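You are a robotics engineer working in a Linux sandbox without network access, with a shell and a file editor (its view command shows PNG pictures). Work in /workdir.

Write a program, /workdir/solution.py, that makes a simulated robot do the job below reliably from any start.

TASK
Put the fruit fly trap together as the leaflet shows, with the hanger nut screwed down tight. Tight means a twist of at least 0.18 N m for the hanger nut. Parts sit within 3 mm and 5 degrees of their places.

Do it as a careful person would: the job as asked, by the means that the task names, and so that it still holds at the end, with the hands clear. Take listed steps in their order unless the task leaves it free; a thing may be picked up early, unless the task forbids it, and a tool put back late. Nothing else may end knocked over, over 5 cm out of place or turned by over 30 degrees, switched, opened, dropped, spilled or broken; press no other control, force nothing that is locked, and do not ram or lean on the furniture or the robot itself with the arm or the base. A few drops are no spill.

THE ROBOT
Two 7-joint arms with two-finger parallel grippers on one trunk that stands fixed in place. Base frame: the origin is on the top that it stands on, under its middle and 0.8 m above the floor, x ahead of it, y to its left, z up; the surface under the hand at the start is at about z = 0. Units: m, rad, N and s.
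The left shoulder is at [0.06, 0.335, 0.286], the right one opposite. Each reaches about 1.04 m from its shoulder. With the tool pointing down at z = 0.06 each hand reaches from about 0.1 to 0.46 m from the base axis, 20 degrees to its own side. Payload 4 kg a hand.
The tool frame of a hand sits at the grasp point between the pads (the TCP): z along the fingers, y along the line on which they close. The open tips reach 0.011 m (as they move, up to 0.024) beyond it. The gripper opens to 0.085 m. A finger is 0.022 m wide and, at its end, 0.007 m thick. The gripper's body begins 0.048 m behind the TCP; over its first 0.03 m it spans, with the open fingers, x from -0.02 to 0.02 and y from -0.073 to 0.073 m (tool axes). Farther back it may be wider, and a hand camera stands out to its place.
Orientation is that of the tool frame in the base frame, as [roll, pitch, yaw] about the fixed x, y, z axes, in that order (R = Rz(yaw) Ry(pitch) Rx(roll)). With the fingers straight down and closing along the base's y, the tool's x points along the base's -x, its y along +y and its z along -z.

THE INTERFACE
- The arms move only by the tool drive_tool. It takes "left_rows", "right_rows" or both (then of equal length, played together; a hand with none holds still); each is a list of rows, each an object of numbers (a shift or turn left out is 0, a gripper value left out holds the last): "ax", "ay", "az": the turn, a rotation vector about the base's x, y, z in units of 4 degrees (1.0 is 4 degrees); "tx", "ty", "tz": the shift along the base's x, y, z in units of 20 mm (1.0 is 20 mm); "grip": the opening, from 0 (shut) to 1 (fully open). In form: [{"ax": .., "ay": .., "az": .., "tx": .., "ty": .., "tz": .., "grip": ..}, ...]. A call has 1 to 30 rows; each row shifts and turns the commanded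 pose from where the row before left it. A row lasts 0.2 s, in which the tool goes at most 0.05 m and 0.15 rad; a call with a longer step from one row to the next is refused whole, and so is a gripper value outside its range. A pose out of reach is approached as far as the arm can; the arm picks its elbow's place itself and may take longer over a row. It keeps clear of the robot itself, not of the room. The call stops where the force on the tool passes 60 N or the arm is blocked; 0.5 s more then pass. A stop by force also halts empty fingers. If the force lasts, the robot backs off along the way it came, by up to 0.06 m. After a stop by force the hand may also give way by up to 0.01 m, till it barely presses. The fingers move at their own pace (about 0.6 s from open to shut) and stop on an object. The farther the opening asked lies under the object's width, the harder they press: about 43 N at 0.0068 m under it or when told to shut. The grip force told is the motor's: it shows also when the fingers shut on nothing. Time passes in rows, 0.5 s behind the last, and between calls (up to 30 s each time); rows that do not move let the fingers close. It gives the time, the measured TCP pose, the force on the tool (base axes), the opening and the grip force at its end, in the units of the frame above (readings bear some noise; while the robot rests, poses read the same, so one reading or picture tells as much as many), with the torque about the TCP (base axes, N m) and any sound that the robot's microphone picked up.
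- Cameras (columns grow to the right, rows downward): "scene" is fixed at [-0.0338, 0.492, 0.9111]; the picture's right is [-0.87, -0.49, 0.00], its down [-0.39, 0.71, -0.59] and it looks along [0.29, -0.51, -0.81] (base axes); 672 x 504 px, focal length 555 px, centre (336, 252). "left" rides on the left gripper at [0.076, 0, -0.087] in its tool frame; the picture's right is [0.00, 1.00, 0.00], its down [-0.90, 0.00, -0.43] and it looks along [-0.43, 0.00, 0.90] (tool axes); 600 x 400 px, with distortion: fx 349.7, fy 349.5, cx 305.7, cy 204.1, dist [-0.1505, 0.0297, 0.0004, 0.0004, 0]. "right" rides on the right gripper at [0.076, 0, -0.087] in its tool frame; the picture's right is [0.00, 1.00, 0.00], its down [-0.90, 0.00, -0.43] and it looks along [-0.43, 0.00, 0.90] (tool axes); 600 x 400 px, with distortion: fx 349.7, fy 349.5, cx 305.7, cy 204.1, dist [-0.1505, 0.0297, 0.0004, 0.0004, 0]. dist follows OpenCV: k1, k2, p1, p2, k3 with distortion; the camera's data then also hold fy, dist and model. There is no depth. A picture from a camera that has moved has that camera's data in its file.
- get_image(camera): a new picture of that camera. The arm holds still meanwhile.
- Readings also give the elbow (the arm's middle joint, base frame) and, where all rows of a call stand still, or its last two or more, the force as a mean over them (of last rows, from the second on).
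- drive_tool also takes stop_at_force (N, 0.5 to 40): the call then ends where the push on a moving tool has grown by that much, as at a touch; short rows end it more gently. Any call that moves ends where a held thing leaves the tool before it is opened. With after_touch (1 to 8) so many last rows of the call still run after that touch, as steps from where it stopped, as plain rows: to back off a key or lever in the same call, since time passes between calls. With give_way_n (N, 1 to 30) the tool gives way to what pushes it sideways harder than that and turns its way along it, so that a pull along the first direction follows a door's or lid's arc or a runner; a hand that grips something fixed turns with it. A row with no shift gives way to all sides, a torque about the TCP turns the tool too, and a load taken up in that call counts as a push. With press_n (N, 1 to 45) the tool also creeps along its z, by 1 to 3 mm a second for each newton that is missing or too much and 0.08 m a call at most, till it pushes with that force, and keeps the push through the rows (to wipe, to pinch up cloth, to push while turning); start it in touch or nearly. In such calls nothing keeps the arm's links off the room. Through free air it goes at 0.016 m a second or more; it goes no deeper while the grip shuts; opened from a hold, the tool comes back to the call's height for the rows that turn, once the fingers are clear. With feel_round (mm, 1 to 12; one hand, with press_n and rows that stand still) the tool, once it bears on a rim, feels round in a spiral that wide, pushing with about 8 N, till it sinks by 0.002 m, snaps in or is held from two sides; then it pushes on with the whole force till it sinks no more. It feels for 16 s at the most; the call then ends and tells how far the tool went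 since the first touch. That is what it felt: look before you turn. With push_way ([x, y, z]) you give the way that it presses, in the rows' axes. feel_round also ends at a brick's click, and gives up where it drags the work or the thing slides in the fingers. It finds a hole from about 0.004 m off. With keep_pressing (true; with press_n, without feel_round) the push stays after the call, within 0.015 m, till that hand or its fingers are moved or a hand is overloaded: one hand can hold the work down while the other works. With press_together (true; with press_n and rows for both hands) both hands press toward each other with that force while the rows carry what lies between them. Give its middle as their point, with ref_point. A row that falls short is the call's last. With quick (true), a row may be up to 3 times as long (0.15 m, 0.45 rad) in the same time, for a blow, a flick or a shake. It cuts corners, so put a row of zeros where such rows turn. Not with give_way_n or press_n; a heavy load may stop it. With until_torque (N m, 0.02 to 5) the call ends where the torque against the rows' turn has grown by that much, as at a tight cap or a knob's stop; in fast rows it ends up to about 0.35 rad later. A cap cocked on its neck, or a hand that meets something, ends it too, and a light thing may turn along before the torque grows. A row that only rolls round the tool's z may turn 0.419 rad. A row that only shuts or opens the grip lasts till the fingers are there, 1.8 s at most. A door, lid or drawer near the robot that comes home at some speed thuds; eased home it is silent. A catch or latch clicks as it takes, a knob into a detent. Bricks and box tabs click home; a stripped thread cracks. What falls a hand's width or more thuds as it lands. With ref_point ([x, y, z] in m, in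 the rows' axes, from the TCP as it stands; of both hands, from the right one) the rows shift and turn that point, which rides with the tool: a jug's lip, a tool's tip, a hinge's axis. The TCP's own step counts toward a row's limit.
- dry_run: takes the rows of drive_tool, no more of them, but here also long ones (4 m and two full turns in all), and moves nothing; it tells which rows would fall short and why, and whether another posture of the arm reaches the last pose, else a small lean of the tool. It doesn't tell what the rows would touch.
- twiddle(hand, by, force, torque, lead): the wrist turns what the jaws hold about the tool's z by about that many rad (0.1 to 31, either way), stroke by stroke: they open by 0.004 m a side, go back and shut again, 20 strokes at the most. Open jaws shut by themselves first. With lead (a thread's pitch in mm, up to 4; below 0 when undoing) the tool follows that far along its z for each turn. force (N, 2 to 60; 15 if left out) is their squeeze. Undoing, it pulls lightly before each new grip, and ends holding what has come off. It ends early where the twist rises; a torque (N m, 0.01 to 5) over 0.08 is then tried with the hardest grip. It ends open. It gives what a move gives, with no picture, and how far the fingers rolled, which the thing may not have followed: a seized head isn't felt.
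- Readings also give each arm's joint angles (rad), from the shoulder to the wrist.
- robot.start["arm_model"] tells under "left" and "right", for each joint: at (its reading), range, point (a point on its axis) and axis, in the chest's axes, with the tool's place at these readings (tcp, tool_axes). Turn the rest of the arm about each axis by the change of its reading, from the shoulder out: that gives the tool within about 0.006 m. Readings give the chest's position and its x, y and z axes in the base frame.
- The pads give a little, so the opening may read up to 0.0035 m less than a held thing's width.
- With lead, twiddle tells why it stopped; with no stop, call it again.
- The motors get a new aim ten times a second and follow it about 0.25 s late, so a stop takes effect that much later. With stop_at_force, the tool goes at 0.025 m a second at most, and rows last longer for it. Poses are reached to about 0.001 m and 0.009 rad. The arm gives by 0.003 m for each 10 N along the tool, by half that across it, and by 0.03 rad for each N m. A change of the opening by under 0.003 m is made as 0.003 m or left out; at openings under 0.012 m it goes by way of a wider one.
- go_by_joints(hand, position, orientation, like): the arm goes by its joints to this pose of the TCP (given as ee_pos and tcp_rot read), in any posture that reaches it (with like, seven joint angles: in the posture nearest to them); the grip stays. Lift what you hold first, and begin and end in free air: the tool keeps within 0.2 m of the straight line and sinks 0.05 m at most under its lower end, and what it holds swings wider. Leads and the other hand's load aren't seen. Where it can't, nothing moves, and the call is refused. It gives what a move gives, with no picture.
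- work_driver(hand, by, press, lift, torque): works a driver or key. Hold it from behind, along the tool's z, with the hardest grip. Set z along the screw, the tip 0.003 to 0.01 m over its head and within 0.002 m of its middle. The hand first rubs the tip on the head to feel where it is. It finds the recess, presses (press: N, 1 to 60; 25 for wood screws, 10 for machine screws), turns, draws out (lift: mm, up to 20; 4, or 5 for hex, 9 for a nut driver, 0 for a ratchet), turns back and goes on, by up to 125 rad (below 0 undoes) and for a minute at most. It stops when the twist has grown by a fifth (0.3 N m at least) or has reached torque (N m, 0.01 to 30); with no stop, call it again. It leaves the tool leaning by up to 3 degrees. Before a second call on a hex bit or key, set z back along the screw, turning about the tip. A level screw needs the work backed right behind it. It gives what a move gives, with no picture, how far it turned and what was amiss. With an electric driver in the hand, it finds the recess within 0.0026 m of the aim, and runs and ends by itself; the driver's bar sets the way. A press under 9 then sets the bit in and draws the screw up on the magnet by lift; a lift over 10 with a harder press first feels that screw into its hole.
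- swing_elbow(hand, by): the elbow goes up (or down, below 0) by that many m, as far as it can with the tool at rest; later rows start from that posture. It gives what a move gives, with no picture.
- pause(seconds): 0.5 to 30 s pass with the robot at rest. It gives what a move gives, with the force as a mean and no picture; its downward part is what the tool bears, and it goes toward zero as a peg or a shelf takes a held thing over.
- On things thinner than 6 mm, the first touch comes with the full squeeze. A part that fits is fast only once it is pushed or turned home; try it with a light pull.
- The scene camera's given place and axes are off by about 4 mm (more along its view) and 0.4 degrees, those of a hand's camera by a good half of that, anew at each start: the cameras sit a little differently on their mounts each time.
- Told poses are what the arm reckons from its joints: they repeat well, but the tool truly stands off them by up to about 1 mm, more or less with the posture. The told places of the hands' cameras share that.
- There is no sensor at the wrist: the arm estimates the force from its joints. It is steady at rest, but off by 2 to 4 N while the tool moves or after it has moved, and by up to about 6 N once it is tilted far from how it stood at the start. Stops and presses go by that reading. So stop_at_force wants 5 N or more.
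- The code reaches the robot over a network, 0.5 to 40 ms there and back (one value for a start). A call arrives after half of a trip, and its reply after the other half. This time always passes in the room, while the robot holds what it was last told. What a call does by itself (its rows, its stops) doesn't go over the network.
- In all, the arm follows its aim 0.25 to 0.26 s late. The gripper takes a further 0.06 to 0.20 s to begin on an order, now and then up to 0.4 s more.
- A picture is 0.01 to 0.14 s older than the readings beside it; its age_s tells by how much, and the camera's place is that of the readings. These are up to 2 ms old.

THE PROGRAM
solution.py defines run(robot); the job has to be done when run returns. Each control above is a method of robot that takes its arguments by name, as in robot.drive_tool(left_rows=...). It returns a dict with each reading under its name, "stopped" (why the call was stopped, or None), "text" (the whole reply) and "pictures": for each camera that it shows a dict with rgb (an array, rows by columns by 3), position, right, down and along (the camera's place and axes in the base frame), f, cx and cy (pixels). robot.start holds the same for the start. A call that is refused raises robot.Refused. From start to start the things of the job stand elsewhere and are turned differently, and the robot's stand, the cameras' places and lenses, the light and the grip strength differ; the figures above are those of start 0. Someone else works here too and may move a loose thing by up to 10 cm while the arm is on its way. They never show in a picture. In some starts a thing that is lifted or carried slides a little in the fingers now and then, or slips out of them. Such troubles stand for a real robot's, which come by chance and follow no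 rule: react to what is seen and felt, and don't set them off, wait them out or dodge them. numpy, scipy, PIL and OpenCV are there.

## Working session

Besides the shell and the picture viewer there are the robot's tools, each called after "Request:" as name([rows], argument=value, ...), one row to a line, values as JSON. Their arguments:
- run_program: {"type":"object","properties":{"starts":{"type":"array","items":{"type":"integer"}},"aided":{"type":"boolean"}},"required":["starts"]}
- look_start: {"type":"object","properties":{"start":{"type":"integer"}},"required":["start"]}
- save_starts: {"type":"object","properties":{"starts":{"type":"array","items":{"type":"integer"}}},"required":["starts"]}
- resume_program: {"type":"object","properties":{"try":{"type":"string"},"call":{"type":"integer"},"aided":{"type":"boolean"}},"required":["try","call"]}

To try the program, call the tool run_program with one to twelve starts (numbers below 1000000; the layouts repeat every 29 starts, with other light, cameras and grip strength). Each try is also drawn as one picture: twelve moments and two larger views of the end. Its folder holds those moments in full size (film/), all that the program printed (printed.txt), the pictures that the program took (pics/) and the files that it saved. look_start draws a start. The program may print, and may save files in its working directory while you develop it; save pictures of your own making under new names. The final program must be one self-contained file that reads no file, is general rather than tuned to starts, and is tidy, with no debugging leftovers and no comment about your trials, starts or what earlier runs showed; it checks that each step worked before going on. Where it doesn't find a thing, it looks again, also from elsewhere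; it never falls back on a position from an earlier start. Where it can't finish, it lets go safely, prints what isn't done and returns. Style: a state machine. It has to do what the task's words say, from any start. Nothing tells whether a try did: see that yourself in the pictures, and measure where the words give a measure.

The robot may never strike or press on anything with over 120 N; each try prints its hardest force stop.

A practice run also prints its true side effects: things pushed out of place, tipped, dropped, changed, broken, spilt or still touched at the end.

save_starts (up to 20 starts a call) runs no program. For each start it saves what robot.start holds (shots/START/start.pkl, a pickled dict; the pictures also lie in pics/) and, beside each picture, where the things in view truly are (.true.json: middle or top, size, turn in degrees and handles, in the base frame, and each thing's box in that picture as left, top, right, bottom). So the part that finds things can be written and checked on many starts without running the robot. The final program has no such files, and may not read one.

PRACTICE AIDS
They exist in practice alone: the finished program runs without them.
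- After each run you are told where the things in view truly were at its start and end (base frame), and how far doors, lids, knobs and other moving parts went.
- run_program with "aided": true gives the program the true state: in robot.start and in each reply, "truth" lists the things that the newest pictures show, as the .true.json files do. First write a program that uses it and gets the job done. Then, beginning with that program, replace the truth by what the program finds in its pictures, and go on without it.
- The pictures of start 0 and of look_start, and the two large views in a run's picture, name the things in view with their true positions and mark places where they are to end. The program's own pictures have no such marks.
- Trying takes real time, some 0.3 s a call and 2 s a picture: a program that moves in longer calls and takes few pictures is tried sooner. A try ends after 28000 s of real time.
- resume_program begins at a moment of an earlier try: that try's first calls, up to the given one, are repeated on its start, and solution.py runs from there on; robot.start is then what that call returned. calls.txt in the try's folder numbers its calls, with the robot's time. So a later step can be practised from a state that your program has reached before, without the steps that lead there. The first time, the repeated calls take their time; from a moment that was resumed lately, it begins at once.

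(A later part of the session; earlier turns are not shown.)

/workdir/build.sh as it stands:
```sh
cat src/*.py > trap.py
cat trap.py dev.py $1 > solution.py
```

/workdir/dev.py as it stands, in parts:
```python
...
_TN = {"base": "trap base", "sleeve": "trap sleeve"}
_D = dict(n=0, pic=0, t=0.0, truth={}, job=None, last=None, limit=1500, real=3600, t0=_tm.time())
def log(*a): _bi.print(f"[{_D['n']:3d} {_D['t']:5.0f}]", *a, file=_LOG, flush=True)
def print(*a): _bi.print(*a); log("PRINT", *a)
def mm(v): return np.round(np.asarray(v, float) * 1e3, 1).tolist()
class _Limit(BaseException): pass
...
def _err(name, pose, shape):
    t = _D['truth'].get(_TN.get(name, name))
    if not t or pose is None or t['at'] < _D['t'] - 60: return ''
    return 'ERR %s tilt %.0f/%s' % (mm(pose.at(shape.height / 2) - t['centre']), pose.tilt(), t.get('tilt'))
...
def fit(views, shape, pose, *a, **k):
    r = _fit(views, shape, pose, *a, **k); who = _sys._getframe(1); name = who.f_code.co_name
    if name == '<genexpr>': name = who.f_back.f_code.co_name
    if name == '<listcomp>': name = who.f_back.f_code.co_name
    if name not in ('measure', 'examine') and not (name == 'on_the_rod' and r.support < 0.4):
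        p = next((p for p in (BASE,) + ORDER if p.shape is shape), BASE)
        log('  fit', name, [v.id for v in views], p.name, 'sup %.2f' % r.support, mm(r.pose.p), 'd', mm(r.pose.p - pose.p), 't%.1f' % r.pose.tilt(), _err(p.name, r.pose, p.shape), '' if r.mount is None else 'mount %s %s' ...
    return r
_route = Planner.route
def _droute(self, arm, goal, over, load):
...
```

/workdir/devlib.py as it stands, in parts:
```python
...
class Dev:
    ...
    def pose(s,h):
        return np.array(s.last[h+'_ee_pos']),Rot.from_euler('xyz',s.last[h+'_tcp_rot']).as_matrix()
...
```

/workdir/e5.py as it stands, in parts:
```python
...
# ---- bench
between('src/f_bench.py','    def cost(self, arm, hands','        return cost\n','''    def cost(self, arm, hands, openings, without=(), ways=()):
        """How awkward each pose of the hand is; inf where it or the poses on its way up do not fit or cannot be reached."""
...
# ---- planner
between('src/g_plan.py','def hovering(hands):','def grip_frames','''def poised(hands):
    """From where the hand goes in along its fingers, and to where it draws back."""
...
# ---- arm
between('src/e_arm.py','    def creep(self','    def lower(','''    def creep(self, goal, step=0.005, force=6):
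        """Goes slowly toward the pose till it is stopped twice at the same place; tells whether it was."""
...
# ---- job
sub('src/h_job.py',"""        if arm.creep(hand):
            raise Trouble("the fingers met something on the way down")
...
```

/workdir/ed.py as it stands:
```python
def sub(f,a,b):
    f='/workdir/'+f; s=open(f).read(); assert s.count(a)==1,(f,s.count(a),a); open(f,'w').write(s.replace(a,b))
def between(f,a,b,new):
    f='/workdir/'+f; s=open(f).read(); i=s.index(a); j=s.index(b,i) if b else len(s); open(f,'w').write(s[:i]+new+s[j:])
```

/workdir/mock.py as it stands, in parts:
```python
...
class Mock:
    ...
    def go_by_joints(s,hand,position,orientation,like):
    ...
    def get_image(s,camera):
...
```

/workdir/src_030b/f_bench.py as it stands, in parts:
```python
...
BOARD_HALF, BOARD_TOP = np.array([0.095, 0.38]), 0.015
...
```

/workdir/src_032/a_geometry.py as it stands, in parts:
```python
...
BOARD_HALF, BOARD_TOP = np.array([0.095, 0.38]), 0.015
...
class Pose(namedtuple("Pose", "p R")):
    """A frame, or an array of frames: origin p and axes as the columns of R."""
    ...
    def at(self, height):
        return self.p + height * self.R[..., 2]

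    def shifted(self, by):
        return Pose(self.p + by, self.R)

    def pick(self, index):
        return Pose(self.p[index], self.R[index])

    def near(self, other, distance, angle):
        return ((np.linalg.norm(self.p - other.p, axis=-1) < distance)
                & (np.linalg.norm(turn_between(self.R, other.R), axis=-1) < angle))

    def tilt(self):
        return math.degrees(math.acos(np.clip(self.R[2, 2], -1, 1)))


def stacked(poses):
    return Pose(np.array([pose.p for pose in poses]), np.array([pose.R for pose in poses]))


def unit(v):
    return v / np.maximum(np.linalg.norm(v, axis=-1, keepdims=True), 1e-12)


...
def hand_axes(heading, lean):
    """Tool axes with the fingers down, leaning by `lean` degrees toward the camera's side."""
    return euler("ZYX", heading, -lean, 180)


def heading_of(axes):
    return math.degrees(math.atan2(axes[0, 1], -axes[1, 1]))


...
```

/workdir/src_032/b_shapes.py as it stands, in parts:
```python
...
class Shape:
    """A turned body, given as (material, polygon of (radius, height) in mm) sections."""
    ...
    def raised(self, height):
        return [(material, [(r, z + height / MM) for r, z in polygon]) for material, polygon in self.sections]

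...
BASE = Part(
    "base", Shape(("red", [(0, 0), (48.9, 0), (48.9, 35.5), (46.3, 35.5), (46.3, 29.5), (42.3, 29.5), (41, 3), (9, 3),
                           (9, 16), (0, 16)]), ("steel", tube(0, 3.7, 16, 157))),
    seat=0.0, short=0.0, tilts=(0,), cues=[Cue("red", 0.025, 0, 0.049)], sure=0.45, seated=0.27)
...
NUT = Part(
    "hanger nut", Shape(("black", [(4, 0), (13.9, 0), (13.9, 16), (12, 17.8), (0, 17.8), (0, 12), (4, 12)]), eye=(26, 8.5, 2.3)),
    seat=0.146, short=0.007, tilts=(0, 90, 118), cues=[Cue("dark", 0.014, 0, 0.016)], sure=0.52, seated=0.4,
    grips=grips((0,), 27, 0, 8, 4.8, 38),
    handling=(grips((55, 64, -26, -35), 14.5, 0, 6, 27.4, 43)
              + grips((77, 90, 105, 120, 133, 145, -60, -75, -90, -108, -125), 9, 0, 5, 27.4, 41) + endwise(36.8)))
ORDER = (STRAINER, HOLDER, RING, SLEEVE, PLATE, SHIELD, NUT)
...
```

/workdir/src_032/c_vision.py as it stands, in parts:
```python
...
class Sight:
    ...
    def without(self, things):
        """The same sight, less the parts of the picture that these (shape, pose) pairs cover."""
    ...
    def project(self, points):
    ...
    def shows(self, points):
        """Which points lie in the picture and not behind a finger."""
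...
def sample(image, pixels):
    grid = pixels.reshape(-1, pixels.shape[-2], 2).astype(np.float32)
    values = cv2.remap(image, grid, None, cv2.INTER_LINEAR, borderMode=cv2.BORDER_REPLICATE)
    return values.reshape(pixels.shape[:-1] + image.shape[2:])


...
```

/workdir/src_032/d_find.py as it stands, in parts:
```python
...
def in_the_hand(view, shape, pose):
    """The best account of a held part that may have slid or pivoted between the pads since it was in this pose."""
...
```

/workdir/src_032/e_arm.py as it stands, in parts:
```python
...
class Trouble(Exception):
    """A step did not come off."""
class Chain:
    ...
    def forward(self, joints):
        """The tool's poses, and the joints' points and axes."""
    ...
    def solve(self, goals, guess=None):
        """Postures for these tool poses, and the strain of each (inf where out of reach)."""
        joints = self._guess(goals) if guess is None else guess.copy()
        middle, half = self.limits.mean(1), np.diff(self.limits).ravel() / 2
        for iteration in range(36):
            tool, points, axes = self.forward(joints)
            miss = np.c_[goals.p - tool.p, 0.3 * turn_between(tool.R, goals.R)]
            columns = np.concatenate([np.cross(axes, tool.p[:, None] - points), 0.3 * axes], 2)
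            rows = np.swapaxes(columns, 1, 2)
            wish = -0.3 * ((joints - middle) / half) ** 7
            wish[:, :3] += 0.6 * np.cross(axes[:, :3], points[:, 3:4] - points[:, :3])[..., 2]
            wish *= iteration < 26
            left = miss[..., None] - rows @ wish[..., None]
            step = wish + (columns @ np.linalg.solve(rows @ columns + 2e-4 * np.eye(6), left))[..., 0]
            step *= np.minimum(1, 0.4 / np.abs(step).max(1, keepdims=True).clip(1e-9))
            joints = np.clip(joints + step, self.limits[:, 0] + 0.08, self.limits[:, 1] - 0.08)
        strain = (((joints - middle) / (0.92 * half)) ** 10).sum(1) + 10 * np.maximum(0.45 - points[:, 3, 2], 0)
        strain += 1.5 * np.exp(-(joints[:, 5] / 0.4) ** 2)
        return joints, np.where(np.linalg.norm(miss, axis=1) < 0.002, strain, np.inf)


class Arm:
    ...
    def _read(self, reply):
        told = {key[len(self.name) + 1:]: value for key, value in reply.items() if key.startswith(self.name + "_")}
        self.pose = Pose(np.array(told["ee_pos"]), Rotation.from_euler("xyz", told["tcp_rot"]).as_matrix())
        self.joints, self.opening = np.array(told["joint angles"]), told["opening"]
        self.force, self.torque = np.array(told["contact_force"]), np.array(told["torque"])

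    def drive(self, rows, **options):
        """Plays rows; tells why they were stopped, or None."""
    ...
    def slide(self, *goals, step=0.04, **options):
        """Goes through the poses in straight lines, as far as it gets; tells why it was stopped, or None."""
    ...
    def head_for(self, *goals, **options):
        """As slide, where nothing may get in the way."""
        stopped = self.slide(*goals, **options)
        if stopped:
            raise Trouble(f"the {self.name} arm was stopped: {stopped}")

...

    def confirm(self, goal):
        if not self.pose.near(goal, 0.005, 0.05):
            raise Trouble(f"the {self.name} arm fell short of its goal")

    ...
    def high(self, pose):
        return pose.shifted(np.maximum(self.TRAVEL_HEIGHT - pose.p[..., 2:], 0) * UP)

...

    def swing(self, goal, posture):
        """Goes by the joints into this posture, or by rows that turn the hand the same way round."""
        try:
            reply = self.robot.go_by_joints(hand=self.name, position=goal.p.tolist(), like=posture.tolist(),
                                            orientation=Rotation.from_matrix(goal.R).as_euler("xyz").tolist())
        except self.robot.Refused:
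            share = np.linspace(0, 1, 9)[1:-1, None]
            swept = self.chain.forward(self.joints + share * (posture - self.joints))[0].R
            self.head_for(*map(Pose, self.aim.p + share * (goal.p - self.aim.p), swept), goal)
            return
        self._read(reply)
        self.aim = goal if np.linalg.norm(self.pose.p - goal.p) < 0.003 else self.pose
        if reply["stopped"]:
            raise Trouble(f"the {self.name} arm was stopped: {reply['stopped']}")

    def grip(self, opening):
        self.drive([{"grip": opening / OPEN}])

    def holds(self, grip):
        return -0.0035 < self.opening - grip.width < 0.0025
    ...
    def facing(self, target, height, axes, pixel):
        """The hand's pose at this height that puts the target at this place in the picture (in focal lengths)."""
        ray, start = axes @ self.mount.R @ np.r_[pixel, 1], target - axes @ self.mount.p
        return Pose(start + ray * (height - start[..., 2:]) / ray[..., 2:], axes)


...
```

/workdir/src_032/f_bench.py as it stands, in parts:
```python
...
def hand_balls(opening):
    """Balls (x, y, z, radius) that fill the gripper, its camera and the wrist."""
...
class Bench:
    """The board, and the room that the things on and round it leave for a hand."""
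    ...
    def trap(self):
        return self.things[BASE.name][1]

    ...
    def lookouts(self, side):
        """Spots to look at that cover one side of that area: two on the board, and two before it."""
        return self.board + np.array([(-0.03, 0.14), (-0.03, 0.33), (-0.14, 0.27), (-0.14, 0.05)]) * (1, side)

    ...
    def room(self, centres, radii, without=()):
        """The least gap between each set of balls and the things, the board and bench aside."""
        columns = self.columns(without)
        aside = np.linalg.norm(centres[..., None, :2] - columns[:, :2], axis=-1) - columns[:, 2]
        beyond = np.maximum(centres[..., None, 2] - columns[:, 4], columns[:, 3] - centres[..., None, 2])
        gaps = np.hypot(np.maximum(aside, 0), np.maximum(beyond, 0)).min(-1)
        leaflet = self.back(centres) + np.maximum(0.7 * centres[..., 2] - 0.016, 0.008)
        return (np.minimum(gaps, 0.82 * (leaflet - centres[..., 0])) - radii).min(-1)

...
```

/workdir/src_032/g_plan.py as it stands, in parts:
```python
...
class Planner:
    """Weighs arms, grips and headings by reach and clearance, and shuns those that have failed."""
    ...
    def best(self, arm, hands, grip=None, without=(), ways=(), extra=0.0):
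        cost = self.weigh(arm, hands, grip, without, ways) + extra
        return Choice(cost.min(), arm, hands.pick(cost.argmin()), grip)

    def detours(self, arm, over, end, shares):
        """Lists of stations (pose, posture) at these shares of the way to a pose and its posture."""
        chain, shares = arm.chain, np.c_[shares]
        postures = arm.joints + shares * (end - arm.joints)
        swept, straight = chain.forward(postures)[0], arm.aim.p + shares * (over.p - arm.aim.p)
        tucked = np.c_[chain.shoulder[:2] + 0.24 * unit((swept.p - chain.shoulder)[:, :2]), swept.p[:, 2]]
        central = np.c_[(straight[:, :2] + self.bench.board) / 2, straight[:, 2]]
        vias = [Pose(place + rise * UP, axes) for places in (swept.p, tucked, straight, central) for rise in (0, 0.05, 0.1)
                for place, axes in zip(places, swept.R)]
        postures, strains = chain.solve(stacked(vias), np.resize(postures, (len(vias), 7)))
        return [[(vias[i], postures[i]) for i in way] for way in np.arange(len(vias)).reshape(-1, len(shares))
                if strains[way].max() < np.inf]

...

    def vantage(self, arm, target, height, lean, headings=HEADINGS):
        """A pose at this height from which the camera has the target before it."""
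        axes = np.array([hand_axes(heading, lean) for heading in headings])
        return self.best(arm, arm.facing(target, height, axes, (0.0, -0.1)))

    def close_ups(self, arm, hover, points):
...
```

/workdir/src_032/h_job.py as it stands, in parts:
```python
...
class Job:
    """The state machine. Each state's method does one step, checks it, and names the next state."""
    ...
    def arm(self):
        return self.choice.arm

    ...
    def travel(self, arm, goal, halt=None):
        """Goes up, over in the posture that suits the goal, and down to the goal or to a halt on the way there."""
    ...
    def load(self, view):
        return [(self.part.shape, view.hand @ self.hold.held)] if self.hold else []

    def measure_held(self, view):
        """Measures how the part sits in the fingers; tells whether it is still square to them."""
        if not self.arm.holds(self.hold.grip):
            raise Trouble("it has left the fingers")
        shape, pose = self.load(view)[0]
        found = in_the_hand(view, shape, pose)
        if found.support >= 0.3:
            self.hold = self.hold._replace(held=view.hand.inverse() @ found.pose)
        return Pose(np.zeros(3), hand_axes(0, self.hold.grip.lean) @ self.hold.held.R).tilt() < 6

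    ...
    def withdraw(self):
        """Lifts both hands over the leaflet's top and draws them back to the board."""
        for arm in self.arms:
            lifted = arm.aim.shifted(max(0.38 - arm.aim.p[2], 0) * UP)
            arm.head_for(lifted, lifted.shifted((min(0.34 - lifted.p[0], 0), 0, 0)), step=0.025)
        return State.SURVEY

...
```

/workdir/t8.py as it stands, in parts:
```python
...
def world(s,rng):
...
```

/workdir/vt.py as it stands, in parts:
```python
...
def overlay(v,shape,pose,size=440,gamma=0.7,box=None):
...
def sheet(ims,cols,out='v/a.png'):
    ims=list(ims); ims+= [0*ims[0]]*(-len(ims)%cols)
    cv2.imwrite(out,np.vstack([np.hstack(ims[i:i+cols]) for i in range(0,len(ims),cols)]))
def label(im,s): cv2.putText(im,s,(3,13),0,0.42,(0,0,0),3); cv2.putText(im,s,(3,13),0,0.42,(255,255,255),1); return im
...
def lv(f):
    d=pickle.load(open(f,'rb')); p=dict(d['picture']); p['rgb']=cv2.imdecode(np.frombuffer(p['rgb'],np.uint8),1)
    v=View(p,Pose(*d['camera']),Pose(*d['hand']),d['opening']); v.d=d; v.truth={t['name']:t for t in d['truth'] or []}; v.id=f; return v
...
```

```bash
cd /workdir && export OMP_NUM_THREADS=1 && python - <<'E'
from ed import *
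between('src/g_plan.py','    def detours(self','    def vantage(self','''    def waypoints(self, arm, over, end):
        """Poses, with their postures, by which the hand might go round what is in its way to this pose and posture."""
        chain, shares = arm.chain, np.linspace(0, 1, 5)[:, None]
        postures = arm.joints + shares * (end - arm.joints)
        swept, straight = chain.forward(postures)[0], arm.aim.p + shares * (over.p - arm.aim.p)
        tucked = chain.shoulder[:2] + 0.24 * unit((swept.p - chain.shoulder)[:, :2])
        central = [np.tile((x, y * arm.side), (len(shares), 1)) for x in (0.26, 0.34) for y in (0.0, 0.15, 0.3)]
        poses = stacked([Pose(np.r_[place, height + rise], axes) for places in (swept.p[:, :2], straight[:, :2], tucked, *central)
                         for place, height, axes in zip(places, straight[:, 2], swept.R) for rise in (0, 0.05, 0.1)])
        postures, strains = chain.solve(poses, np.resize(postures.repeat(3, 0), (len(poses.p), 7)))
        return poses.pick(strains < np.inf), postures[strains < np.inf]

    def route(self, arm, goal, over, load):
        """Stations (pose, posture) to a place over the goal, with the swings between them clear of everything."""
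        chain = arm.chain
        end = chain.solve(stacked([over]), chain.solve(stacked([goal]))[0])[0]
        balls = np.vstack([hand_balls(arm.opening), np.c_[load, np.zeros(len(load))]])

        def swings(starts, ends):
            """The room that each swing leaves, and what its length counts against that."""
            joints = np.linspace(*np.broadcast_arrays(starts, ends), 14)
            centres = chain.forward(joints.reshape(-1, 7))[0].place(balls[:, :3])
            over_rod = (centres[..., 2] - balls[:, 3]).min(1) - BOARD_TOP - BASE.shape.height
            room = np.minimum(self.bench.room(centres, balls[:, 3]), over_rod).reshape(joints.shape[:-1]).min(0)
            return np.array([np.minimum(room, 0.025), 0.003 + 0.002 * np.abs(joints[-1] - joints[0]).max(-1)])

        poses, postures = self.waypoints(arm, over, end[0])
        outward, inward = swings(arm.joints, postures), swings(postures, end)
        firsts, lasts = (np.argsort(length - room)[:20] for room, length in (outward, inward))
        across = swings(postures[firsts, None], postures[lasts])
        ways = {(): swings(arm.joints, end).T}
        ways.update({(i,): [outward[:, i], inward[:, i]] for i in range(len(postures))})
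        ways.update({(i, j): [outward[:, i], across[:, a, b], inward[:, j]] for a, i in enumerate(firsts) for b, j in enumerate(lasts)})
        way = max(ways, key=lambda way: np.min(ways[way], 0)[0] - np.sum(ways[way], 0)[1])
        if np.min(ways[way], 0)[0] < min(0, swings(arm.joints, arm.joints[None])[0, 0]) - 0.008:
            raise Trouble(f"the {arm.name} hand has no clear way")
        return [(poses.pick(i), postures[i]) for i in way] + [(over, end[0])]

''')
sub('src/f_bench.py','''        columns = self.columns(without)
        aside''','''        columns = self.columns(without)
        columns = columns[columns[:, 4] > (centres[..., 2] - radii).min() - 0.08]
        aside''')
sub('src/e_arm.py','''        strain += 1.5 * np.exp(-(joints[:, 5] / 0.4) ** 2)
''','''        strain += 1.5 * np.exp(-(joints[:, 5] / 0.4) ** 2)
        strain += 150 * np.maximum(0.19 - np.linalg.norm(points[:, 5, :2] - self.shoulder[:2] * (1, -1), axis=1), 0)
''')
E
sh build.sh; cat > t58.py <<'E'
"""route room between random look poses: old planner against new"""
import t8,importlib.util,sys,time,glob,pickle,numpy as np,trap as N
open('/tmp/oldtrap.py','w').write(''.join(open(f).read() for f in sorted(glob.glob('src_032/*.py')))); sys.path.insert(0,'/tmp'); import oldtrap as O
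def room(arm,b,st):
    balls=N.hand_balls(.085); J=np.array([arm.joints]+[p for _,p in st]); c=arm.chain.forward(np.linspace(J[:-1],J[1:],30).reshape(-1,7))[0].place(balls[:,:3]); return b.room(c,balls[:,3]).min()
for r in sys.argv[1:]:
    arms,b,P=t8.world(int(r.split('start')[1])%29,np.random.default_rng(0)); A={a.name:a for a in arms}; Q=O.Planner(arms,b); last={}; R=[]; T=0
    for f in sorted(glob.glob(f'runs/{r}/v*.pkl')):
        d=pickle.load(open(f,'rb')); arm=A[d['arm']]; h=arm.high(N.Pose(*d['hand'])); p=last.get(arm.name,arm.parking); last={arm.name:h}
        if p.near(h,.1,.3): continue
        arm.pose=arm.aim=p; arm.joints=arm.chain.solve(N.stacked([p]))[0][0]; e=np.empty((0,3))
        o=Q.route(arm,h,h,e); t=time.time()
        try: n=P.route(arm,h,h,e); rn=room(arm,b,n)
        except N.Trouble: n=[]; rn=-1
        T+=time.time()-t; R.append((room(arm,b,o),rn,len(o),len(n)))
        if min(R[-1][:2])<0.002: print('  ',f[-8:-4],arm.name,(p.p*1e3).round(),round(N.heading_of(p.R)),(h.p*1e3).round(),round(N.heading_of(h.R)),'old %.0f new %.0f'%(R[-1][0]*1e3,rn*1e3),len(n))
    R=np.array(R); print(r,len(R),np.minimum(R[:,:2],.025).mean(0).round(4),R[:,2:].mean(0).round(2),'%.2fs'%(T/len(R)),flush=True)
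E
python t58.py 032_start35 032_start22; tail -n1 o1.txt o2.txt
```

```text
   v074 left [204. 313. 265.] -90 [-23. 207. 265.] -180 old -56 new -4 3
   v078 left [157. 169. 265.] -60 [ 20. 217. 265.] 30 old -11 new 13 2
   v091 left [204. 313. 265.] -90 [204. 173. 265.] 90 old -21 new 12 2
032_start35 66 [0.0194 0.0214] [1.29 1.29] 0.28s
   v099 right [ 211. -128.  265.] 0 [208. 142. 265.] 0 old -25 new 25 2
   v111 left [204. 174. 265.] 90 [-62. 320. 265.] -15 old -40 new -1000 0
   v112 left [-62. 320. 265.] -15 [238. 138. 265.] -150 old -6 new 1 2
   v137 left [207. 311. 265.] -90 [204. 174. 265.] 90 old -20 new 14 2
032_start22 111 [0.021  0.0135] [1.24 1.21] 0.29s
==> o1.txt <==
runs/032_start35 169

==> o2.txt <==
runs/032_start17 153
```

```bash
cd /workdir && python - <<'E'
from ed import *
sub('src/g_plan.py','''        axes = np.array([hand_axes(heading, lean) for heading in headings])
        return self.best(arm, arm.facing(target, height, axes, (0.0, -0.1)))
''','''        hands = arm.facing(target, height, np.array([hand_axes(heading, lean) for heading in headings]), (0.0, -0.1))
        return self.best(arm, hands, extra=30 * np.maximum(0.12 - hands.p[:, 0], 0))
''')
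sub('src/h_job.py','''        shape, pose = self.load(view)[0]
        found = in_the_hand(view, shape, pose)
''','''        if self.hold.grip in NUT.grips:  # the fingers hide it, and it hangs square from its eye
            return True
        found = in_the_hand(view, *self.load(view)[0])
''')
sub('dev.py',"""if name not in ('measure', 'examine') and not (name == 'on_the_rod' and r.support < 0.4):""","""if name not in ('measure', 'examine', 'on_the_rod', 'in_the_hand', 'find_trap'):""")
sub('dev.py',"""_route = Planner.route""","""def _logged(name, views_of):
    f = globals()[name]
    def g(*a):
        r = f(*a); p = _D['job'].part; log('  fit', name, [v.id for v in views_of(a[0])], p.name, 'sup %.2f' % r.support, mm(r.pose.p), 't%.1f' % r.pose.tilt(), _err(p.name, r.pose, p.shape)); return r
    globals()[name] = g
_logged('on_the_rod', list); _logged('in_the_hand', lambda v: [v])
_ft = Job.find_trap
def _dft(self, views, *a):
    r = _ft(self, views, *a); log('  fit find_trap', [v.id for v in views], 'moved %.1f' % (r * 1e3), mm(self.bench.trap().p), _err('base', self.bench.trap(), BASE.shape)); return r
Job.find_trap = _dft
_route = Planner.route""")
sub('dev.py','limit=1500, real=3600','limit=2200, real=4500')
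E
sh build.sh; ps aux | grep t54 | head -3; tail -n1 o1.txt o2.txt
```

```text
agent    11276  0.0  0.0   4320  2612 ?        S    10:16   0:00 grep t54
==> o1.txt <==
runs/032_start39 199

==> o2.txt <==
runs/032_start17 153
```

```bash
cd /workdir && export OMP_NUM_THREADS=1 && python - <<'E'
import t8,sys,pickle,numpy as np,trap as N
sys.path.insert(0,'/tmp'); import oldtrap as O
arms,b,P=t8.world(6,np.random.default_rng(0)); arm=arms[0]; b.board=np.array([.2341,.008])
p=N.Pose(*pickle.load(open('runs/032_start35/v091.pkl','rb'))['hand']); arm.pose=arm.aim=p; arm.joints=arm.chain.solve(N.stacked([p]))[0][0]
Q=O.Planner(arms,b); c=Q.vantage(arm,np.r_[b.lookouts(1)[2],.015],.265,45); st=Q.route(arm,c.hand,c.hand,np.empty((0,3)))
L=[(p,arm.joints)]+st; print([x.p.round(3) for x,_ in L])
open('x_block.py','w').write('_ST=%r\n'%[(x.p.tolist(),x.R.tolist(),q.tolist()) for x,q in L]+'''
def _setup(job):
    job.withdraw(); job.travel(job.arms[1], job.arms[1].parking); arm = job.arms[0]
    S = [(Pose(np.array(p), np.array(R)), np.array(q)) for p, R, q in _ST]
    job.bench.board = np.array([.2341, .008]); job.travel(arm, S[0][0]); start = arm.aim, arm.joints
    def attempt(name, f):
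        try: f(); print(name, 'ok', mm(arm.pose.p), arm.joints.round(2))
        except Exception as e: print(name, 'FAILED', str(e)[:120], mm(arm.pose.p), arm.joints.round(2))
    for k in range(2):
        for s in S[1:]: attempt('swing', lambda: arm.swing(*s))
        attempt('joints back', lambda: arm.swing(*start)) if k else None
        arm.aim = arm.pose
        attempt('rows away', lambda: arm.head_for(arm.aim.shifted(np.array([.06, -.03, 0]))))
        attempt('joints back', lambda: arm.swing(*start))
        attempt('rows back', lambda: arm.head_for(start[0]))
    raise _Limit()
''')
E
sh build.sh x_block.py
```

```text
[array([0.204, 0.173, 0.265]), array([0.07 , 0.247, 0.315]), array([-0.064,  0.321,  0.265])]
```

Request:
run_program(starts=[35], aided=true)

```text
start 35: the program ran to its end; ended at 91 s after 19 calls; force stops 0; side effects: none; picture: runs/033_start35/film.png
truly, at the start (base frame, m): strainer disc middle [0.235, -0.245, 0.027], turned -90.0 degrees; lure holder middle [0.28, -0.338, 0.025], turned -90.0 degrees; lure ring middle [0.157, -0.319, 0.031], turned 25.0 degrees; trap sleeve middle [0.254, 0.147, 0.049], turned -2.0 degrees; entry plate middle [0.235, -0.125, 0.031], turned -90.0 degrees; rain shield middle [0.245, 0.268, 0.033], turned -90.0 degrees; sack top middle [0.654, -0.245, 0.332]; trap leaflet middle [0.433, 0.224, 0.167], turned -91.0 degrees; pouch top middle [0.469, -0.107, 0.127]; bottle cap middle [0.783, 0.08, 0.321], turned -87.0 degrees; worm castings sack middle [0.593, -0.221, 0.106], turned -125.0 degrees; potting scoop middle [0.285, -0.47, 0.021], turned -28.0 degrees; mycorrhizae pouch middle [0.409, -0.072, 0.054], turned -121.0 degrees; trap leaflet stand middle [0.428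, 0.225, 0.017], turned -90.0 degrees; bottle cap middle [0.802, -0.09, 0.321], turned -122.0 degrees; measuring jug middle [0.45, -0.66, 0.073], turned -130.0 degrees
truly, at the end (base frame, m): strainer disc middle [0.235, -0.245, 0.027], turned -90.0 degrees; lure ring middle [0.157, -0.319, 0.031], turned 25.0 degrees; trap sleeve middle [0.254, 0.147, 0.049], turned -2.0 degrees; entry plate middle [0.235, -0.125, 0.031], turned -90.0 degrees; rain shield middle [0.245, 0.268, 0.033], turned -90.0 degrees; trap leaflet middle [0.433, 0.224, 0.167], turned -91.0 degrees; trap base middle [0.235, 0.005, 0.094], turned -90.0 degrees; trap work board middle [0.235, 0.005, 0.008], turned -90.0 degrees; trap leaflet stand middle [0.428, 0.225, 0.017], turned -90.0 degrees; mycorrhizae pouch middle [0.409, -0.072, 0.054], turned -121.0 degrees; plant label middle [0.22, -0.615, 0.001], turned -75.0 degrees; pouch top middle [0.469, -0.107, 0.127]; ball of twine middle [0.24, -0.78, 0.035], turned -90.0 degrees; potting scoop middle [0.285, -0.47, 0.021], turned -28.0 degrees; grow bag rim middle [0.079, 0.586, 0.193]
swing ok [117.8, 221.5, 297.2] [ 1.49  0.02  1.26  2.17 -0.27  1.66 -3.06]
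swing ok [-64.4, 320.5, 264.5] [-2.05  0.5   1.34  2.08 -0.05  1.61 -2.48]
rows away ok [-32.5, 304.7, 265.2] [-1.98  0.42  1.4   2.17  0.02  1.57 -2.51]
joints back ok [204.1, 172.9, 264.6] [ 1.77  0.45  0.79  1.88  0.13  1.59 -2.53]
rows back ok [204.2, 173.0, 264.6] [ 1.77  0.45  0.79  1.88  0.13  1.59 -2.53]
swing ok [118.6, 220.8, 296.9] [ 1.47  0.02  1.22  2.17 -0.27  1.66 -3.07]
swing ok [-64.7, 320.9, 264.8] [-2.05  0.51  1.34  2.08 -0.05  1.62 -2.48]
joints back ok [204.1, 172.8, 264.9] [ 1.77  0.44  0.78  1.88  0.13  1.59 -2.53]
rows away ok [264.6, 143.5, 264.6] [ 1.61  0.56  0.78  1.71  0.14  1.61 -2.4 ]
joints back ok [203.6, 173.5, 264.8] [ 1.76  0.44  0.78  1.88  0.13  1.59 -2.54]
rows back ok [204.1, 173.4, 264.8] [ 1.76  0.44  0.78  1.88  0.13  1.59 -2.54]
DEV LIMIT
```

```bash
cd /workdir && awk '$2>1000 && $2<1018' runs/032_start35/calls.txt; cat > x_block.py <<'E'
def _setup(job):
    arm = job.arms[0]
    def attempt(name, f):
        try: f(); print(name, 'ok', mm(arm.pose.p), arm.joints.round(2))
        except Exception as e: print(name, 'FAILED', str(e)[:120], mm(arm.pose.p), arm.joints.round(2))
        arm.aim = arm.pose
    print(mm(arm.pose.p), arm.joints, arm.pose.R.round(2), job.robot.start.get('left_elbow'))
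    attempt('rest', lambda: arm.drive([{}]))
    for name, d in (('out', (.06, -.03, 0)), ('up', (0, 0, .04)), ('fingers', .05 * arm.pose.R[:, 2]), ('out', (.06, -.03, 0))):
        attempt(name, lambda: arm.head_for(arm.aim.shifted(np.array(d)), step=.02))
    attempt('elbow', lambda: print(job.robot.swing_elbow(hand='left', by=0.05)['text'][:300]))
    attempt('park', lambda: job.travel(arm, arm.parking))
    raise _Limit()
E
sh build.sh x_block.py
```

```text
429 1000.9 s go_by_joints
430 1001.8 s drive_tool
431 1001.9 s get_image
432 1010.2 s drive_tool
433 1013.9 s go_by_joints
434 1014.6 s drive_tool
435 1016.5 s go_by_joints
436 1017.2 s drive_tool
```

Request:
resume_program(try="032_start35", call=436, aided=true)

```text
start 35: the program crashed; ended at 1031 s after 0 calls; force stops 0; side effects: none; picture: runs/034_start35/film.png
truly, at the start (base frame, m): strainer disc middle [0.235, -0.245, 0.027], turned -90.0 degrees; lure holder middle [0.28, -0.338, 0.025], turned -90.0 degrees; lure ring middle [0.157, -0.319, 0.031], turned 25.0 degrees; trap sleeve middle [0.254, 0.147, 0.049], turned -2.0 degrees; entry plate middle [0.235, -0.125, 0.031], turned -90.0 degrees; rain shield middle [0.245, 0.268, 0.033], turned -90.0 degrees; sack top middle [0.654, -0.245, 0.332]; trap leaflet middle [0.433, 0.224, 0.167], turned -91.0 degrees; pouch top middle [0.469, -0.107, 0.127]; bottle cap middle [0.783, 0.08, 0.321], turned -87.0 degrees; worm castings sack middle [0.593, -0.221, 0.106], turned -125.0 degrees; potting scoop middle [0.285, -0.47, 0.021], turned -28.0 degrees; mycorrhizae pouch middle [0.409, -0.072, 0.054], turned -121.0 degrees; trap leaflet stand middle [0.428, 0.225, 0.017], turned -90.0 degrees; bottle cap middle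 [0.802, -0.09, 0.321], turned -122.0 degrees; measuring jug middle [0.45, -0.66, 0.073], turned -130.0 degrees
truly, at the end (base frame, m): lure ring middle [0.235, 0.006, 0.074], turned -7.0 degrees; trap sleeve middle [0.235, 0.005, 0.079], turned -4.0 degrees; entry plate middle [0.235, -0.125, 0.031], turned -90.0 degrees; rain shield middle [0.245, 0.268, 0.033], turned -90.0 degrees; trap leaflet middle [0.433, 0.224, 0.167], turned -91.0 degrees; trap work board middle [0.235, 0.005, 0.008], turned -90.0 degrees; trap leaflet stand middle [0.428, 0.225, 0.017], turned -90.0 degrees; mycorrhizae pouch middle [0.409, -0.072, 0.054], turned -121.0 degrees; pouch top middle [0.469, -0.107, 0.127]; plant label middle [0.22, -0.615, 0.001], turned -75.0 degrees; ball of twine middle [0.24, -0.78, 0.035], turned -90.0 degrees; potting scoop middle [0.285, -0.47, 0.021], turned -28.0 degrees
Traceback (most recent call last):
  File "solution.py", line 1729, in run
    job = _D['job'] = Job(_Proxy(robot))
                      ~~~^^^^^^^^^^^^^^^
  File "solution.py", line 1184, in __init__
    self.arms = [Arm(robot, "left"), Arm(robot, "right")]
                 ~~~^^^^^^^^^^^^^^^
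  File "solution.py", line 732, in __init__
    self.picture = robot.start["pictures"][name]
                   ~~~~~~~~~~~~~~~~~~~~~~~^^^^^^
KeyError: 'left'
```

```bash
cd /workdir && cat >> x_block.py <<'E'
_run0 = run
def run(robot):
    robot.start['pictures'] = {n: robot.get_image(camera=n)['pictures'][n] for n in ('left', 'right')}
    _run0(robot)
E
sh build.sh x_block.py; tail -n1 o1.txt o2.txt
```

```text
==> o1.txt <==
runs/032_start5 205

==> o2.txt <==
runs/032_start52 245
```

Request:
resume_program(try="032_start35", call=436, aided=true)

```text
start 35: the program ran to its end; ended at 1046 s after 12 calls; force stops 0; side effects: none; picture: runs/035_start35/film.png
truly, at the start (base frame, m): strainer disc middle [0.235, -0.245, 0.027], turned -90.0 degrees; lure holder middle [0.28, -0.338, 0.025], turned -90.0 degrees; lure ring middle [0.157, -0.319, 0.031], turned 25.0 degrees; trap sleeve middle [0.254, 0.147, 0.049], turned -2.0 degrees; entry plate middle [0.235, -0.125, 0.031], turned -90.0 degrees; rain shield middle [0.245, 0.268, 0.033], turned -90.0 degrees; sack top middle [0.654, -0.245, 0.332]; trap leaflet middle [0.433, 0.224, 0.167], turned -91.0 degrees; pouch top middle [0.469, -0.107, 0.127]; bottle cap middle [0.783, 0.08, 0.321], turned -87.0 degrees; worm castings sack middle [0.593, -0.221, 0.106], turned -125.0 degrees; potting scoop middle [0.285, -0.47, 0.021], turned -28.0 degrees; mycorrhizae pouch middle [0.409, -0.072, 0.054], turned -121.0 degrees; trap leaflet stand middle [0.428, 0.225, 0.017], turned -90.0 degrees; bottle cap middle [0.802, -0.09, 0.321], turned -122.0 degrees; measuring jug middle [0.45, -0.66, 0.073], turned -130.0 degrees
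truly, at the end (base frame, m): strainer disc middle [0.235, 0.005, 0.043], turned 25.0 degrees; lure holder middle [0.236, 0.005, 0.065], turned -31.0 degrees; lure ring middle [0.235, 0.006, 0.074], turned -7.0 degrees; trap sleeve middle [0.235, 0.005, 0.079], turned -4.0 degrees; entry plate middle [0.235, -0.125, 0.031], turned -90.0 degrees; rain shield middle [0.245, 0.268, 0.033], turned -90.0 degrees; hanger nut middle [0.285, 0.38, 0.029], turned -169.0 degrees; grow bag rim middle [0.079, 0.586, 0.193]; open grow bag middle [0.079, 0.586, 0.077], turned -90.0 degrees; plant label middle [0.22, -0.615, 0.001], turned -75.0 degrees; ball of twine middle [0.24, -0.78, 0.035], turned -90.0 degrees; potting scoop middle [0.285, -0.47, 0.021], turned -28.0 degrees
[243.7, 143.6, 265.6] [ 0.035  0.232 -0.548  1.874 -0.171  1.395  2.459] [[-0.9  -0.15 -0.42]
 [-0.14  0.99 -0.06]
 [ 0.42 -0.   -0.91]] [0.154, 0.3329, 0.6961]
rest ok [243.7, 143.6, 265.5] [ 0.04  0.23 -0.55  1.87 -0.17  1.4   2.46]
out ok [303.1, 113.8, 264.7] [ 0.1   0.39 -0.53  1.68 -0.11  1.44  2.39]
up ok [302.7, 114.0, 304.6] [ 0.09  0.35 -0.55  1.59 -0.13  1.56  2.38]
fingers ok [282.4, 110.9, 259.7] [ 0.1   0.36 -0.55  1.74 -0.13  1.4   2.38]
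out ok [342.7, 80.6, 259.6] [ 0.16  0.51 -0.53  1.52 -0.07  1.48  2.33]
t: 1038.4
left_ee_pos: [0.3424, 0.0808, 0.2597]
left_tcp_rot: [-3.14, -0.435, -2.992]
left_contact_force: [0.7, 2.0, 0.7]
left_torque: [-0.29, 0.09, -0.07]
left_opening: 0.0848
left_finger_force: 0.1
left_joint angles: [0.298, 0.473, -0.316, 1.522, -0.152, 1.491, 2.424]
left_elbow: [0.243, 0.2801, 0
elbow ok [342.7, 80.6, 259.6] [ 0.16  0.51 -0.53  1.52 -0.07  1.48  2.33]
park ok [99.9, 599.9, 379.7] [-1.33 -0.1   0.08  1.72  0.01  1.52  1.41]
DEV LIMIT
```

```bash
cd /workdir && export OMP_NUM_THREADS=1 && python - <<'E'
from ed import *
between('src/e_arm.py','    def swing(self','    def grip(self','''    def swing(self, goal, posture):
        """Goes by the joints into this posture, or by rows that turn the hand the same way round."""
        start = self.aim
        try:
            reply = self.robot.go_by_joints(hand=self.name, position=goal.p.tolist(), like=posture.tolist(),
                                            orientation=Rotation.from_matrix(goal.R).as_euler("xyz").tolist())
        except self.robot.Refused:
            share = np.linspace(0, 1, 9)[1:-1, None]
            swept = self.chain.forward(self.joints + share * (posture - self.joints))[0].R
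            self.head_for(*map(Pose, start.p + share * (goal.p - start.p), swept), goal)
        else:
            self._read(reply)
            self.aim = goal if np.linalg.norm(self.pose.p - goal.p) < 0.003 else self.pose
            if reply["stopped"]:
                self.slide(self.pose.shifted(0.04 * unit(start.p - self.pose.p)), step=0.02)
                raise Trouble(f"the {self.name} arm was stopped: {reply['stopped']}")
        self.confirm(goal, 0.03, 0.2)

''')
sub('src/e_arm.py','''    def confirm(self, goal):
        if not self.pose.near(goal, 0.005, 0.05):''','''    def confirm(self, goal, distance=0.005, angle=0.05):
        if not self.pose.near(goal, distance, angle):''')
E
sh build.sh; cat > t59.py <<'E'
"""features of nut candidates"""
from vt import *
BY={p.name:p for p in (BASE,)+ORDER}; b=Bench()
def load(c):
    V=[lv(f'{c["run"]}/v{i:03d}.pkl') for i in c['ids']]
    known=Shape(*BASE.shape.sections,*[x for n in c['done'] for x in BY[n].shape.raised(BY[n].seat)])
    return [v.without([(known if k=='base' else BY[k].shape,Pose(*q)) for k,q in c['things'].items() if k!=NUT.name]) for v in V]
def steps(view,shape,pose):
    hull=cv2.convexHull(view.project(pose.place(shape.ring_points)).astype(np.int32))
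    rim=np.argwhere(cv2.polylines(np.zeros_like(view.hidden),[hull],True,1)>view.hidden)[:,::-1]
    if len(rim)<30: return None
    m=view.project(pose.at(shape.z0.max()/2)); a,o=(sample(view.tones,m+s*(rim-m)) for s in (0.7,1.3)); return a-o,a
S=pickle.load(open('nutset0.pkl','rb'))+pickle.load(open('nutset1.pkl','rb'))
if __name__=='__main__':
  R=[]
  for k,c in enumerate(S):
    W=load(c); b.board=c['board']
    for (p,A),sup in c['C']:
        pose=Pose(p,A); mid=pose.at(NUT.shape.height/2); e=np.linalg.norm(mid-c['truth']['centre'])*1e3 if c['truth'] else 999
        V=[w for w in W if w.shows(pose.place(NUT.shape.ring_points)).mean()>.4]; st=[s for s in (steps(w,NUT.shape,pose) for w in V) if s]
        pts=pose.place(NUT.shape.bulk); lev=np.where((np.abs(pts[:,:2]-b.board)<BOARD_HALF-.005).all(1),.015,0)
        R.append(dict(k=k,pose=pose,e=e,sup=sup,n=len(V),sunk=(lev-pts[:,2]).max(),st=st,mid=mid))
  pickle.dump(R,open('nutfeat.pkl','wb')); print(len(S),len(R))
E
python t59.py; cat > t60.py <<'E'
from t59 import *
R=pickle.load(open('nutfeat.pkl','rb'))
def f(r,fn): return np.mean([fn(*s) for s in r['st']]) if r['st'] else 0
F={'sup':lambda r:r['sup'],'dark':lambda r:f(r,lambda s,a:np.mean(s.mean(1)<-.1)),'dark.25':lambda r:f(r,lambda s,a:np.mean(s.mean(1)<-.25)),
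'lessgreen':lambda r:f(r,lambda s,a:np.mean(s[:,1]-(s[:,0]+s[:,2])/2<-.015)),
'either':lambda r:f(r,lambda s,a:np.mean((s.mean(1)<-.2)|(s[:,1]-(s[:,0]+s[:,2])/2<-.02))),
'chroma':lambda r:f(r,lambda s,a:np.median(np.abs(a-a.mean(1,keepdims=True)).max(1))),'sunk':lambda r:r['sunk']*1e3}
T=[r for r in R if r['e']<4]; N=[r for r in R if r['e']>20]; M=[r for r in R if 4<=r['e']<=20]; print(len(T),len(M),len(N))
H=[r for r in N if r['sup']>.39]; print('hard',len(H),'not sunk',sum(r['sunk']<.006 for r in H),'over .52:',sum(r['sup']>.52 for r in H),sum(r['sup']>.52 and r['sunk']<.006 for r in H))
H=[r for r in H if r['sunk']<.006]
for n,g in F.items(): print('%-10s true'%n,np.percentile([g(r) for r in T],[0,2,10,50,98,100]).round(2),'false',np.percentile([g(r) for r in H],[0,10,50,90,98,100]).round(2))
for r in M: c=S[r['k']]; print(c['run'][5:],c['ids'],c['state'],'e %.0f sup %.2f t%.0f/%s n%d'%(r['e'],r['sup'],r['pose'].tilt(),c['truth']['tilt'],r['n']))
E
python t60.py
```

```text
450 1348
216 64 1068
hard 528 not sunk 290 over .52: 127 54
sup        true [0.32 0.42 0.56 0.65 0.81 0.84] false [0.39 0.4  0.44 0.56 0.61 0.65]
dark       true [0.   0.58 0.76 0.93 1.   1.  ] false [0.   0.44 0.68 0.93 1.   1.  ]
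dark.25    true [0.   0.46 0.59 0.85 1.   1.  ] false [0.   0.3  0.51 0.82 0.93 0.98]
lessgreen  true [0.   0.   0.11 0.66 0.98 1.  ] false [0.   0.   0.03 0.34 0.61 0.93]
either     true [0.   0.53 0.74 0.91 1.   1.  ] false [0.   0.38 0.57 0.85 0.95 1.  ]
chroma     true [0.   0.01 0.01 0.02 0.05 0.07] false [0.   0.01 0.02 0.04 0.06 0.08]
sunk       true [-1.32 -0.43 -0.12  0.06  1.27  3.66] false [-8.72 -1.15  0.02  3.62  5.57  5.98]
027_start2 (54, 55) approach e 5 sup 0.51 t90/90 n2
027_start2 (54, 55) approach e 5 sup 0.51 t90/90 n2
027_start2 (70,) locate e 6 sup 0.41 t0/90 n1
027_start2 (70,) locate e 5 sup 0.46 t90/90 n1
027_start2 (70, 71) locate e 6 sup 0.42 t90/90 n2
027_start2 (72, 73) locate e 8 sup 0.44 t0/90 n1
027_start2 (76, 77) locate e 12 sup 0.45 t90/90 n1
027_start2 (78, 79) locate e 4 sup 0.53 t120/90 n2
027_start2 (80,) locate e 20 sup 0.40 t117/90 n1
027_start2 (80, 81) locate e 20 sup 0.40 t117/90 n1
027_start2 (81, 82) locate e 7 sup 0.38 t0/90 n1
027_start2 (83, 84) locate e 8 sup 0.50 t90/90 n2
027_start2 (85,) locate e 10 sup 0.47 t0/90 n1
027_start2 (85, 86) locate e 10 sup 0.47 t0/90 n2
027_start2 (86, 87) locate e 12 sup 0.56 t115/90 n2
027_start2 (90, 91) locate e 7 sup 0.37 t0/90 n1
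027_start2 (91, 92) locate e 9 sup 0.38 t90/90 n2
027_start7 (69, 70) approach e 6 sup 0.40 t121/90 n2
030_start10 (6, 7) survey e 16 sup 0.64 t90/90 n2
030_start10 (59, 60) approach e 4 sup 0.90 t89/90 n2
030_start2 (54, 55) approach e 18 sup 0.51 t9/90 n2
030_start5 (80,) locate e 15 sup 0.49 t90/90 n1
030_start5 (85, 86) locate e 14 sup 0.34 t90/90 n1
031_start13 (76, 77) approach e 5 sup 0.78 t90/90 n2
031_start13 (120, 121) approach e 19 sup 0.58 t90/90 n2
031_start28 (6, 7) survey e 19 sup 0.50 t110/90 n1
032_start18 (86, 87) approach e 13 sup 0.45 t6/90 n2
032_start18 (106, 107) approach e 16 sup 0.34 t90/0 n2
032_start35 (6, 7) survey e 13 sup 0.52 t90/90 n1
032_start39 (101, 102) approach e 18 sup 0.70 t91/90 n2
032_start39 (103,) locate e 15 sup 0.64 t90/90 n1
032_start39 (104, 105) approach e 17 sup 0.60 t90/90 n2
032_start39 (109, 110) locate e 5 sup 0.64 t89/90 n1
032_start39 (113, 114) locate e 19 sup 0.49 t90/90 n1
032_start39 (118, 119) approach e 18 sup 0.51 t90/90 n1
032_start39 (132,) locate e 4 sup 0.64 t88/90 n1
027_start18 (83,) locate e 20 sup 0.35 t90/90 n1
030_start13 (81, 82) locate e 7 sup 0.30 t90/118 n0
030_start13 (86, 87) locate e 14 sup 0.51 t90/118 n2
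030_start13 (91,) locate e 6 sup 0.66 t118/118 n1
030_start13 (99,) locate e 4 sup 0.58 t90/118 n1
030_start13 (109,) locate e 7 sup 0.60 t118/118 n1
030_start13 (114, 115) locate e 6 sup 0.63 t117/118 n1
030_start13 (119,) locate e 8 sup 0.64 t124/118 n1
030_start13 (119, 120) locate e 8 sup 0.64 t124/118 n1
030_start13 (121, 122) locate e 6 sup 0.74 t117/118 n1
030_start19 (62, 63) approach e 16 sup 0.30 t91/90 n2
030_start4 (62, 63) approach e 8 sup 0.35 t0/90 n2
031_start5 (77, 78) approach e 15 sup 0.70 t111/90 n2
032_start17 (6, 7) survey e 5 sup 0.62 t90/90 n1
032_start22 (72, 73) approach e 8 sup 0.39 t0/90 n2
032_start22 (90, 91) locate e 5 sup 0.59 t90/90 n1
032_start22 (119, 120) locate e 5 sup 0.59 t90/90 n1
032_start22 (121, 122) locate e 15 sup 0.56 t120/90 n1
032_start22 (125, 126) locate e 8 sup 0.15 t89/90 n0
032_start22 (127, 128) approach e 6 sup 0.35 t90/90 n1
032_start22 (136,) locate e 14 sup 0.49 t90/90 n1
032_start22 (138, 139) approach e 6 sup 0.54 t90/90 n1
032_start33 (103, 104) approach e 9 sup 0.39 t90/90 n2
032_start52 (87, 88) approach e 14 sup 0.63 t125/90 n1
032_start52 (89,) locate e 11 sup 0.26 t90/90 n0
032_start52 (89, 90) locate e 11 sup 0.26 t90/90 n0
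032_start52 (98,) locate e 10 sup 0.53 t90/90 n1
032_start52 (98,) locate e 10 sup 0.53 t90/90 n1
```

```bash
cd /workdir && export OMP_NUM_THREADS=1 && cat > t61.py <<'E'
from t59 import *
import sys
R=pickle.load(open('nutfeat.pkl','rb'))
L=[r for r in R if r['e']>20 and r['sup']>.5 and r['sunk']<.004] if sys.argv[1]=='f' else [r for r in R if 4<=r['e']<=20 and r['n'] and S[r['k']]['run'][5:15]!='027_start2']
L=L[::max(len(L)//48,1)][:48]; ims=[]
for r in L:
    c=S[r['k']]; W=load(c); w=max(W,key=lambda w:w.shows(r['pose'].place(NUT.shape.ring_points)).mean())
    box=w.project(r['mid']+.03*np.r_[np.eye(3),-np.eye(3)])
    ims.append(label(overlay(w,NUT.shape,r['pose'],150,box=box),'%s %d %.2f'%(c['run'][6:].replace('_start','/'),c['ids'][-1],r['sup'])))
sheet(ims,8)
E
python t61.py f && cp v/a.png v/b.png && python t61.py m
```

```text
(no output)
```

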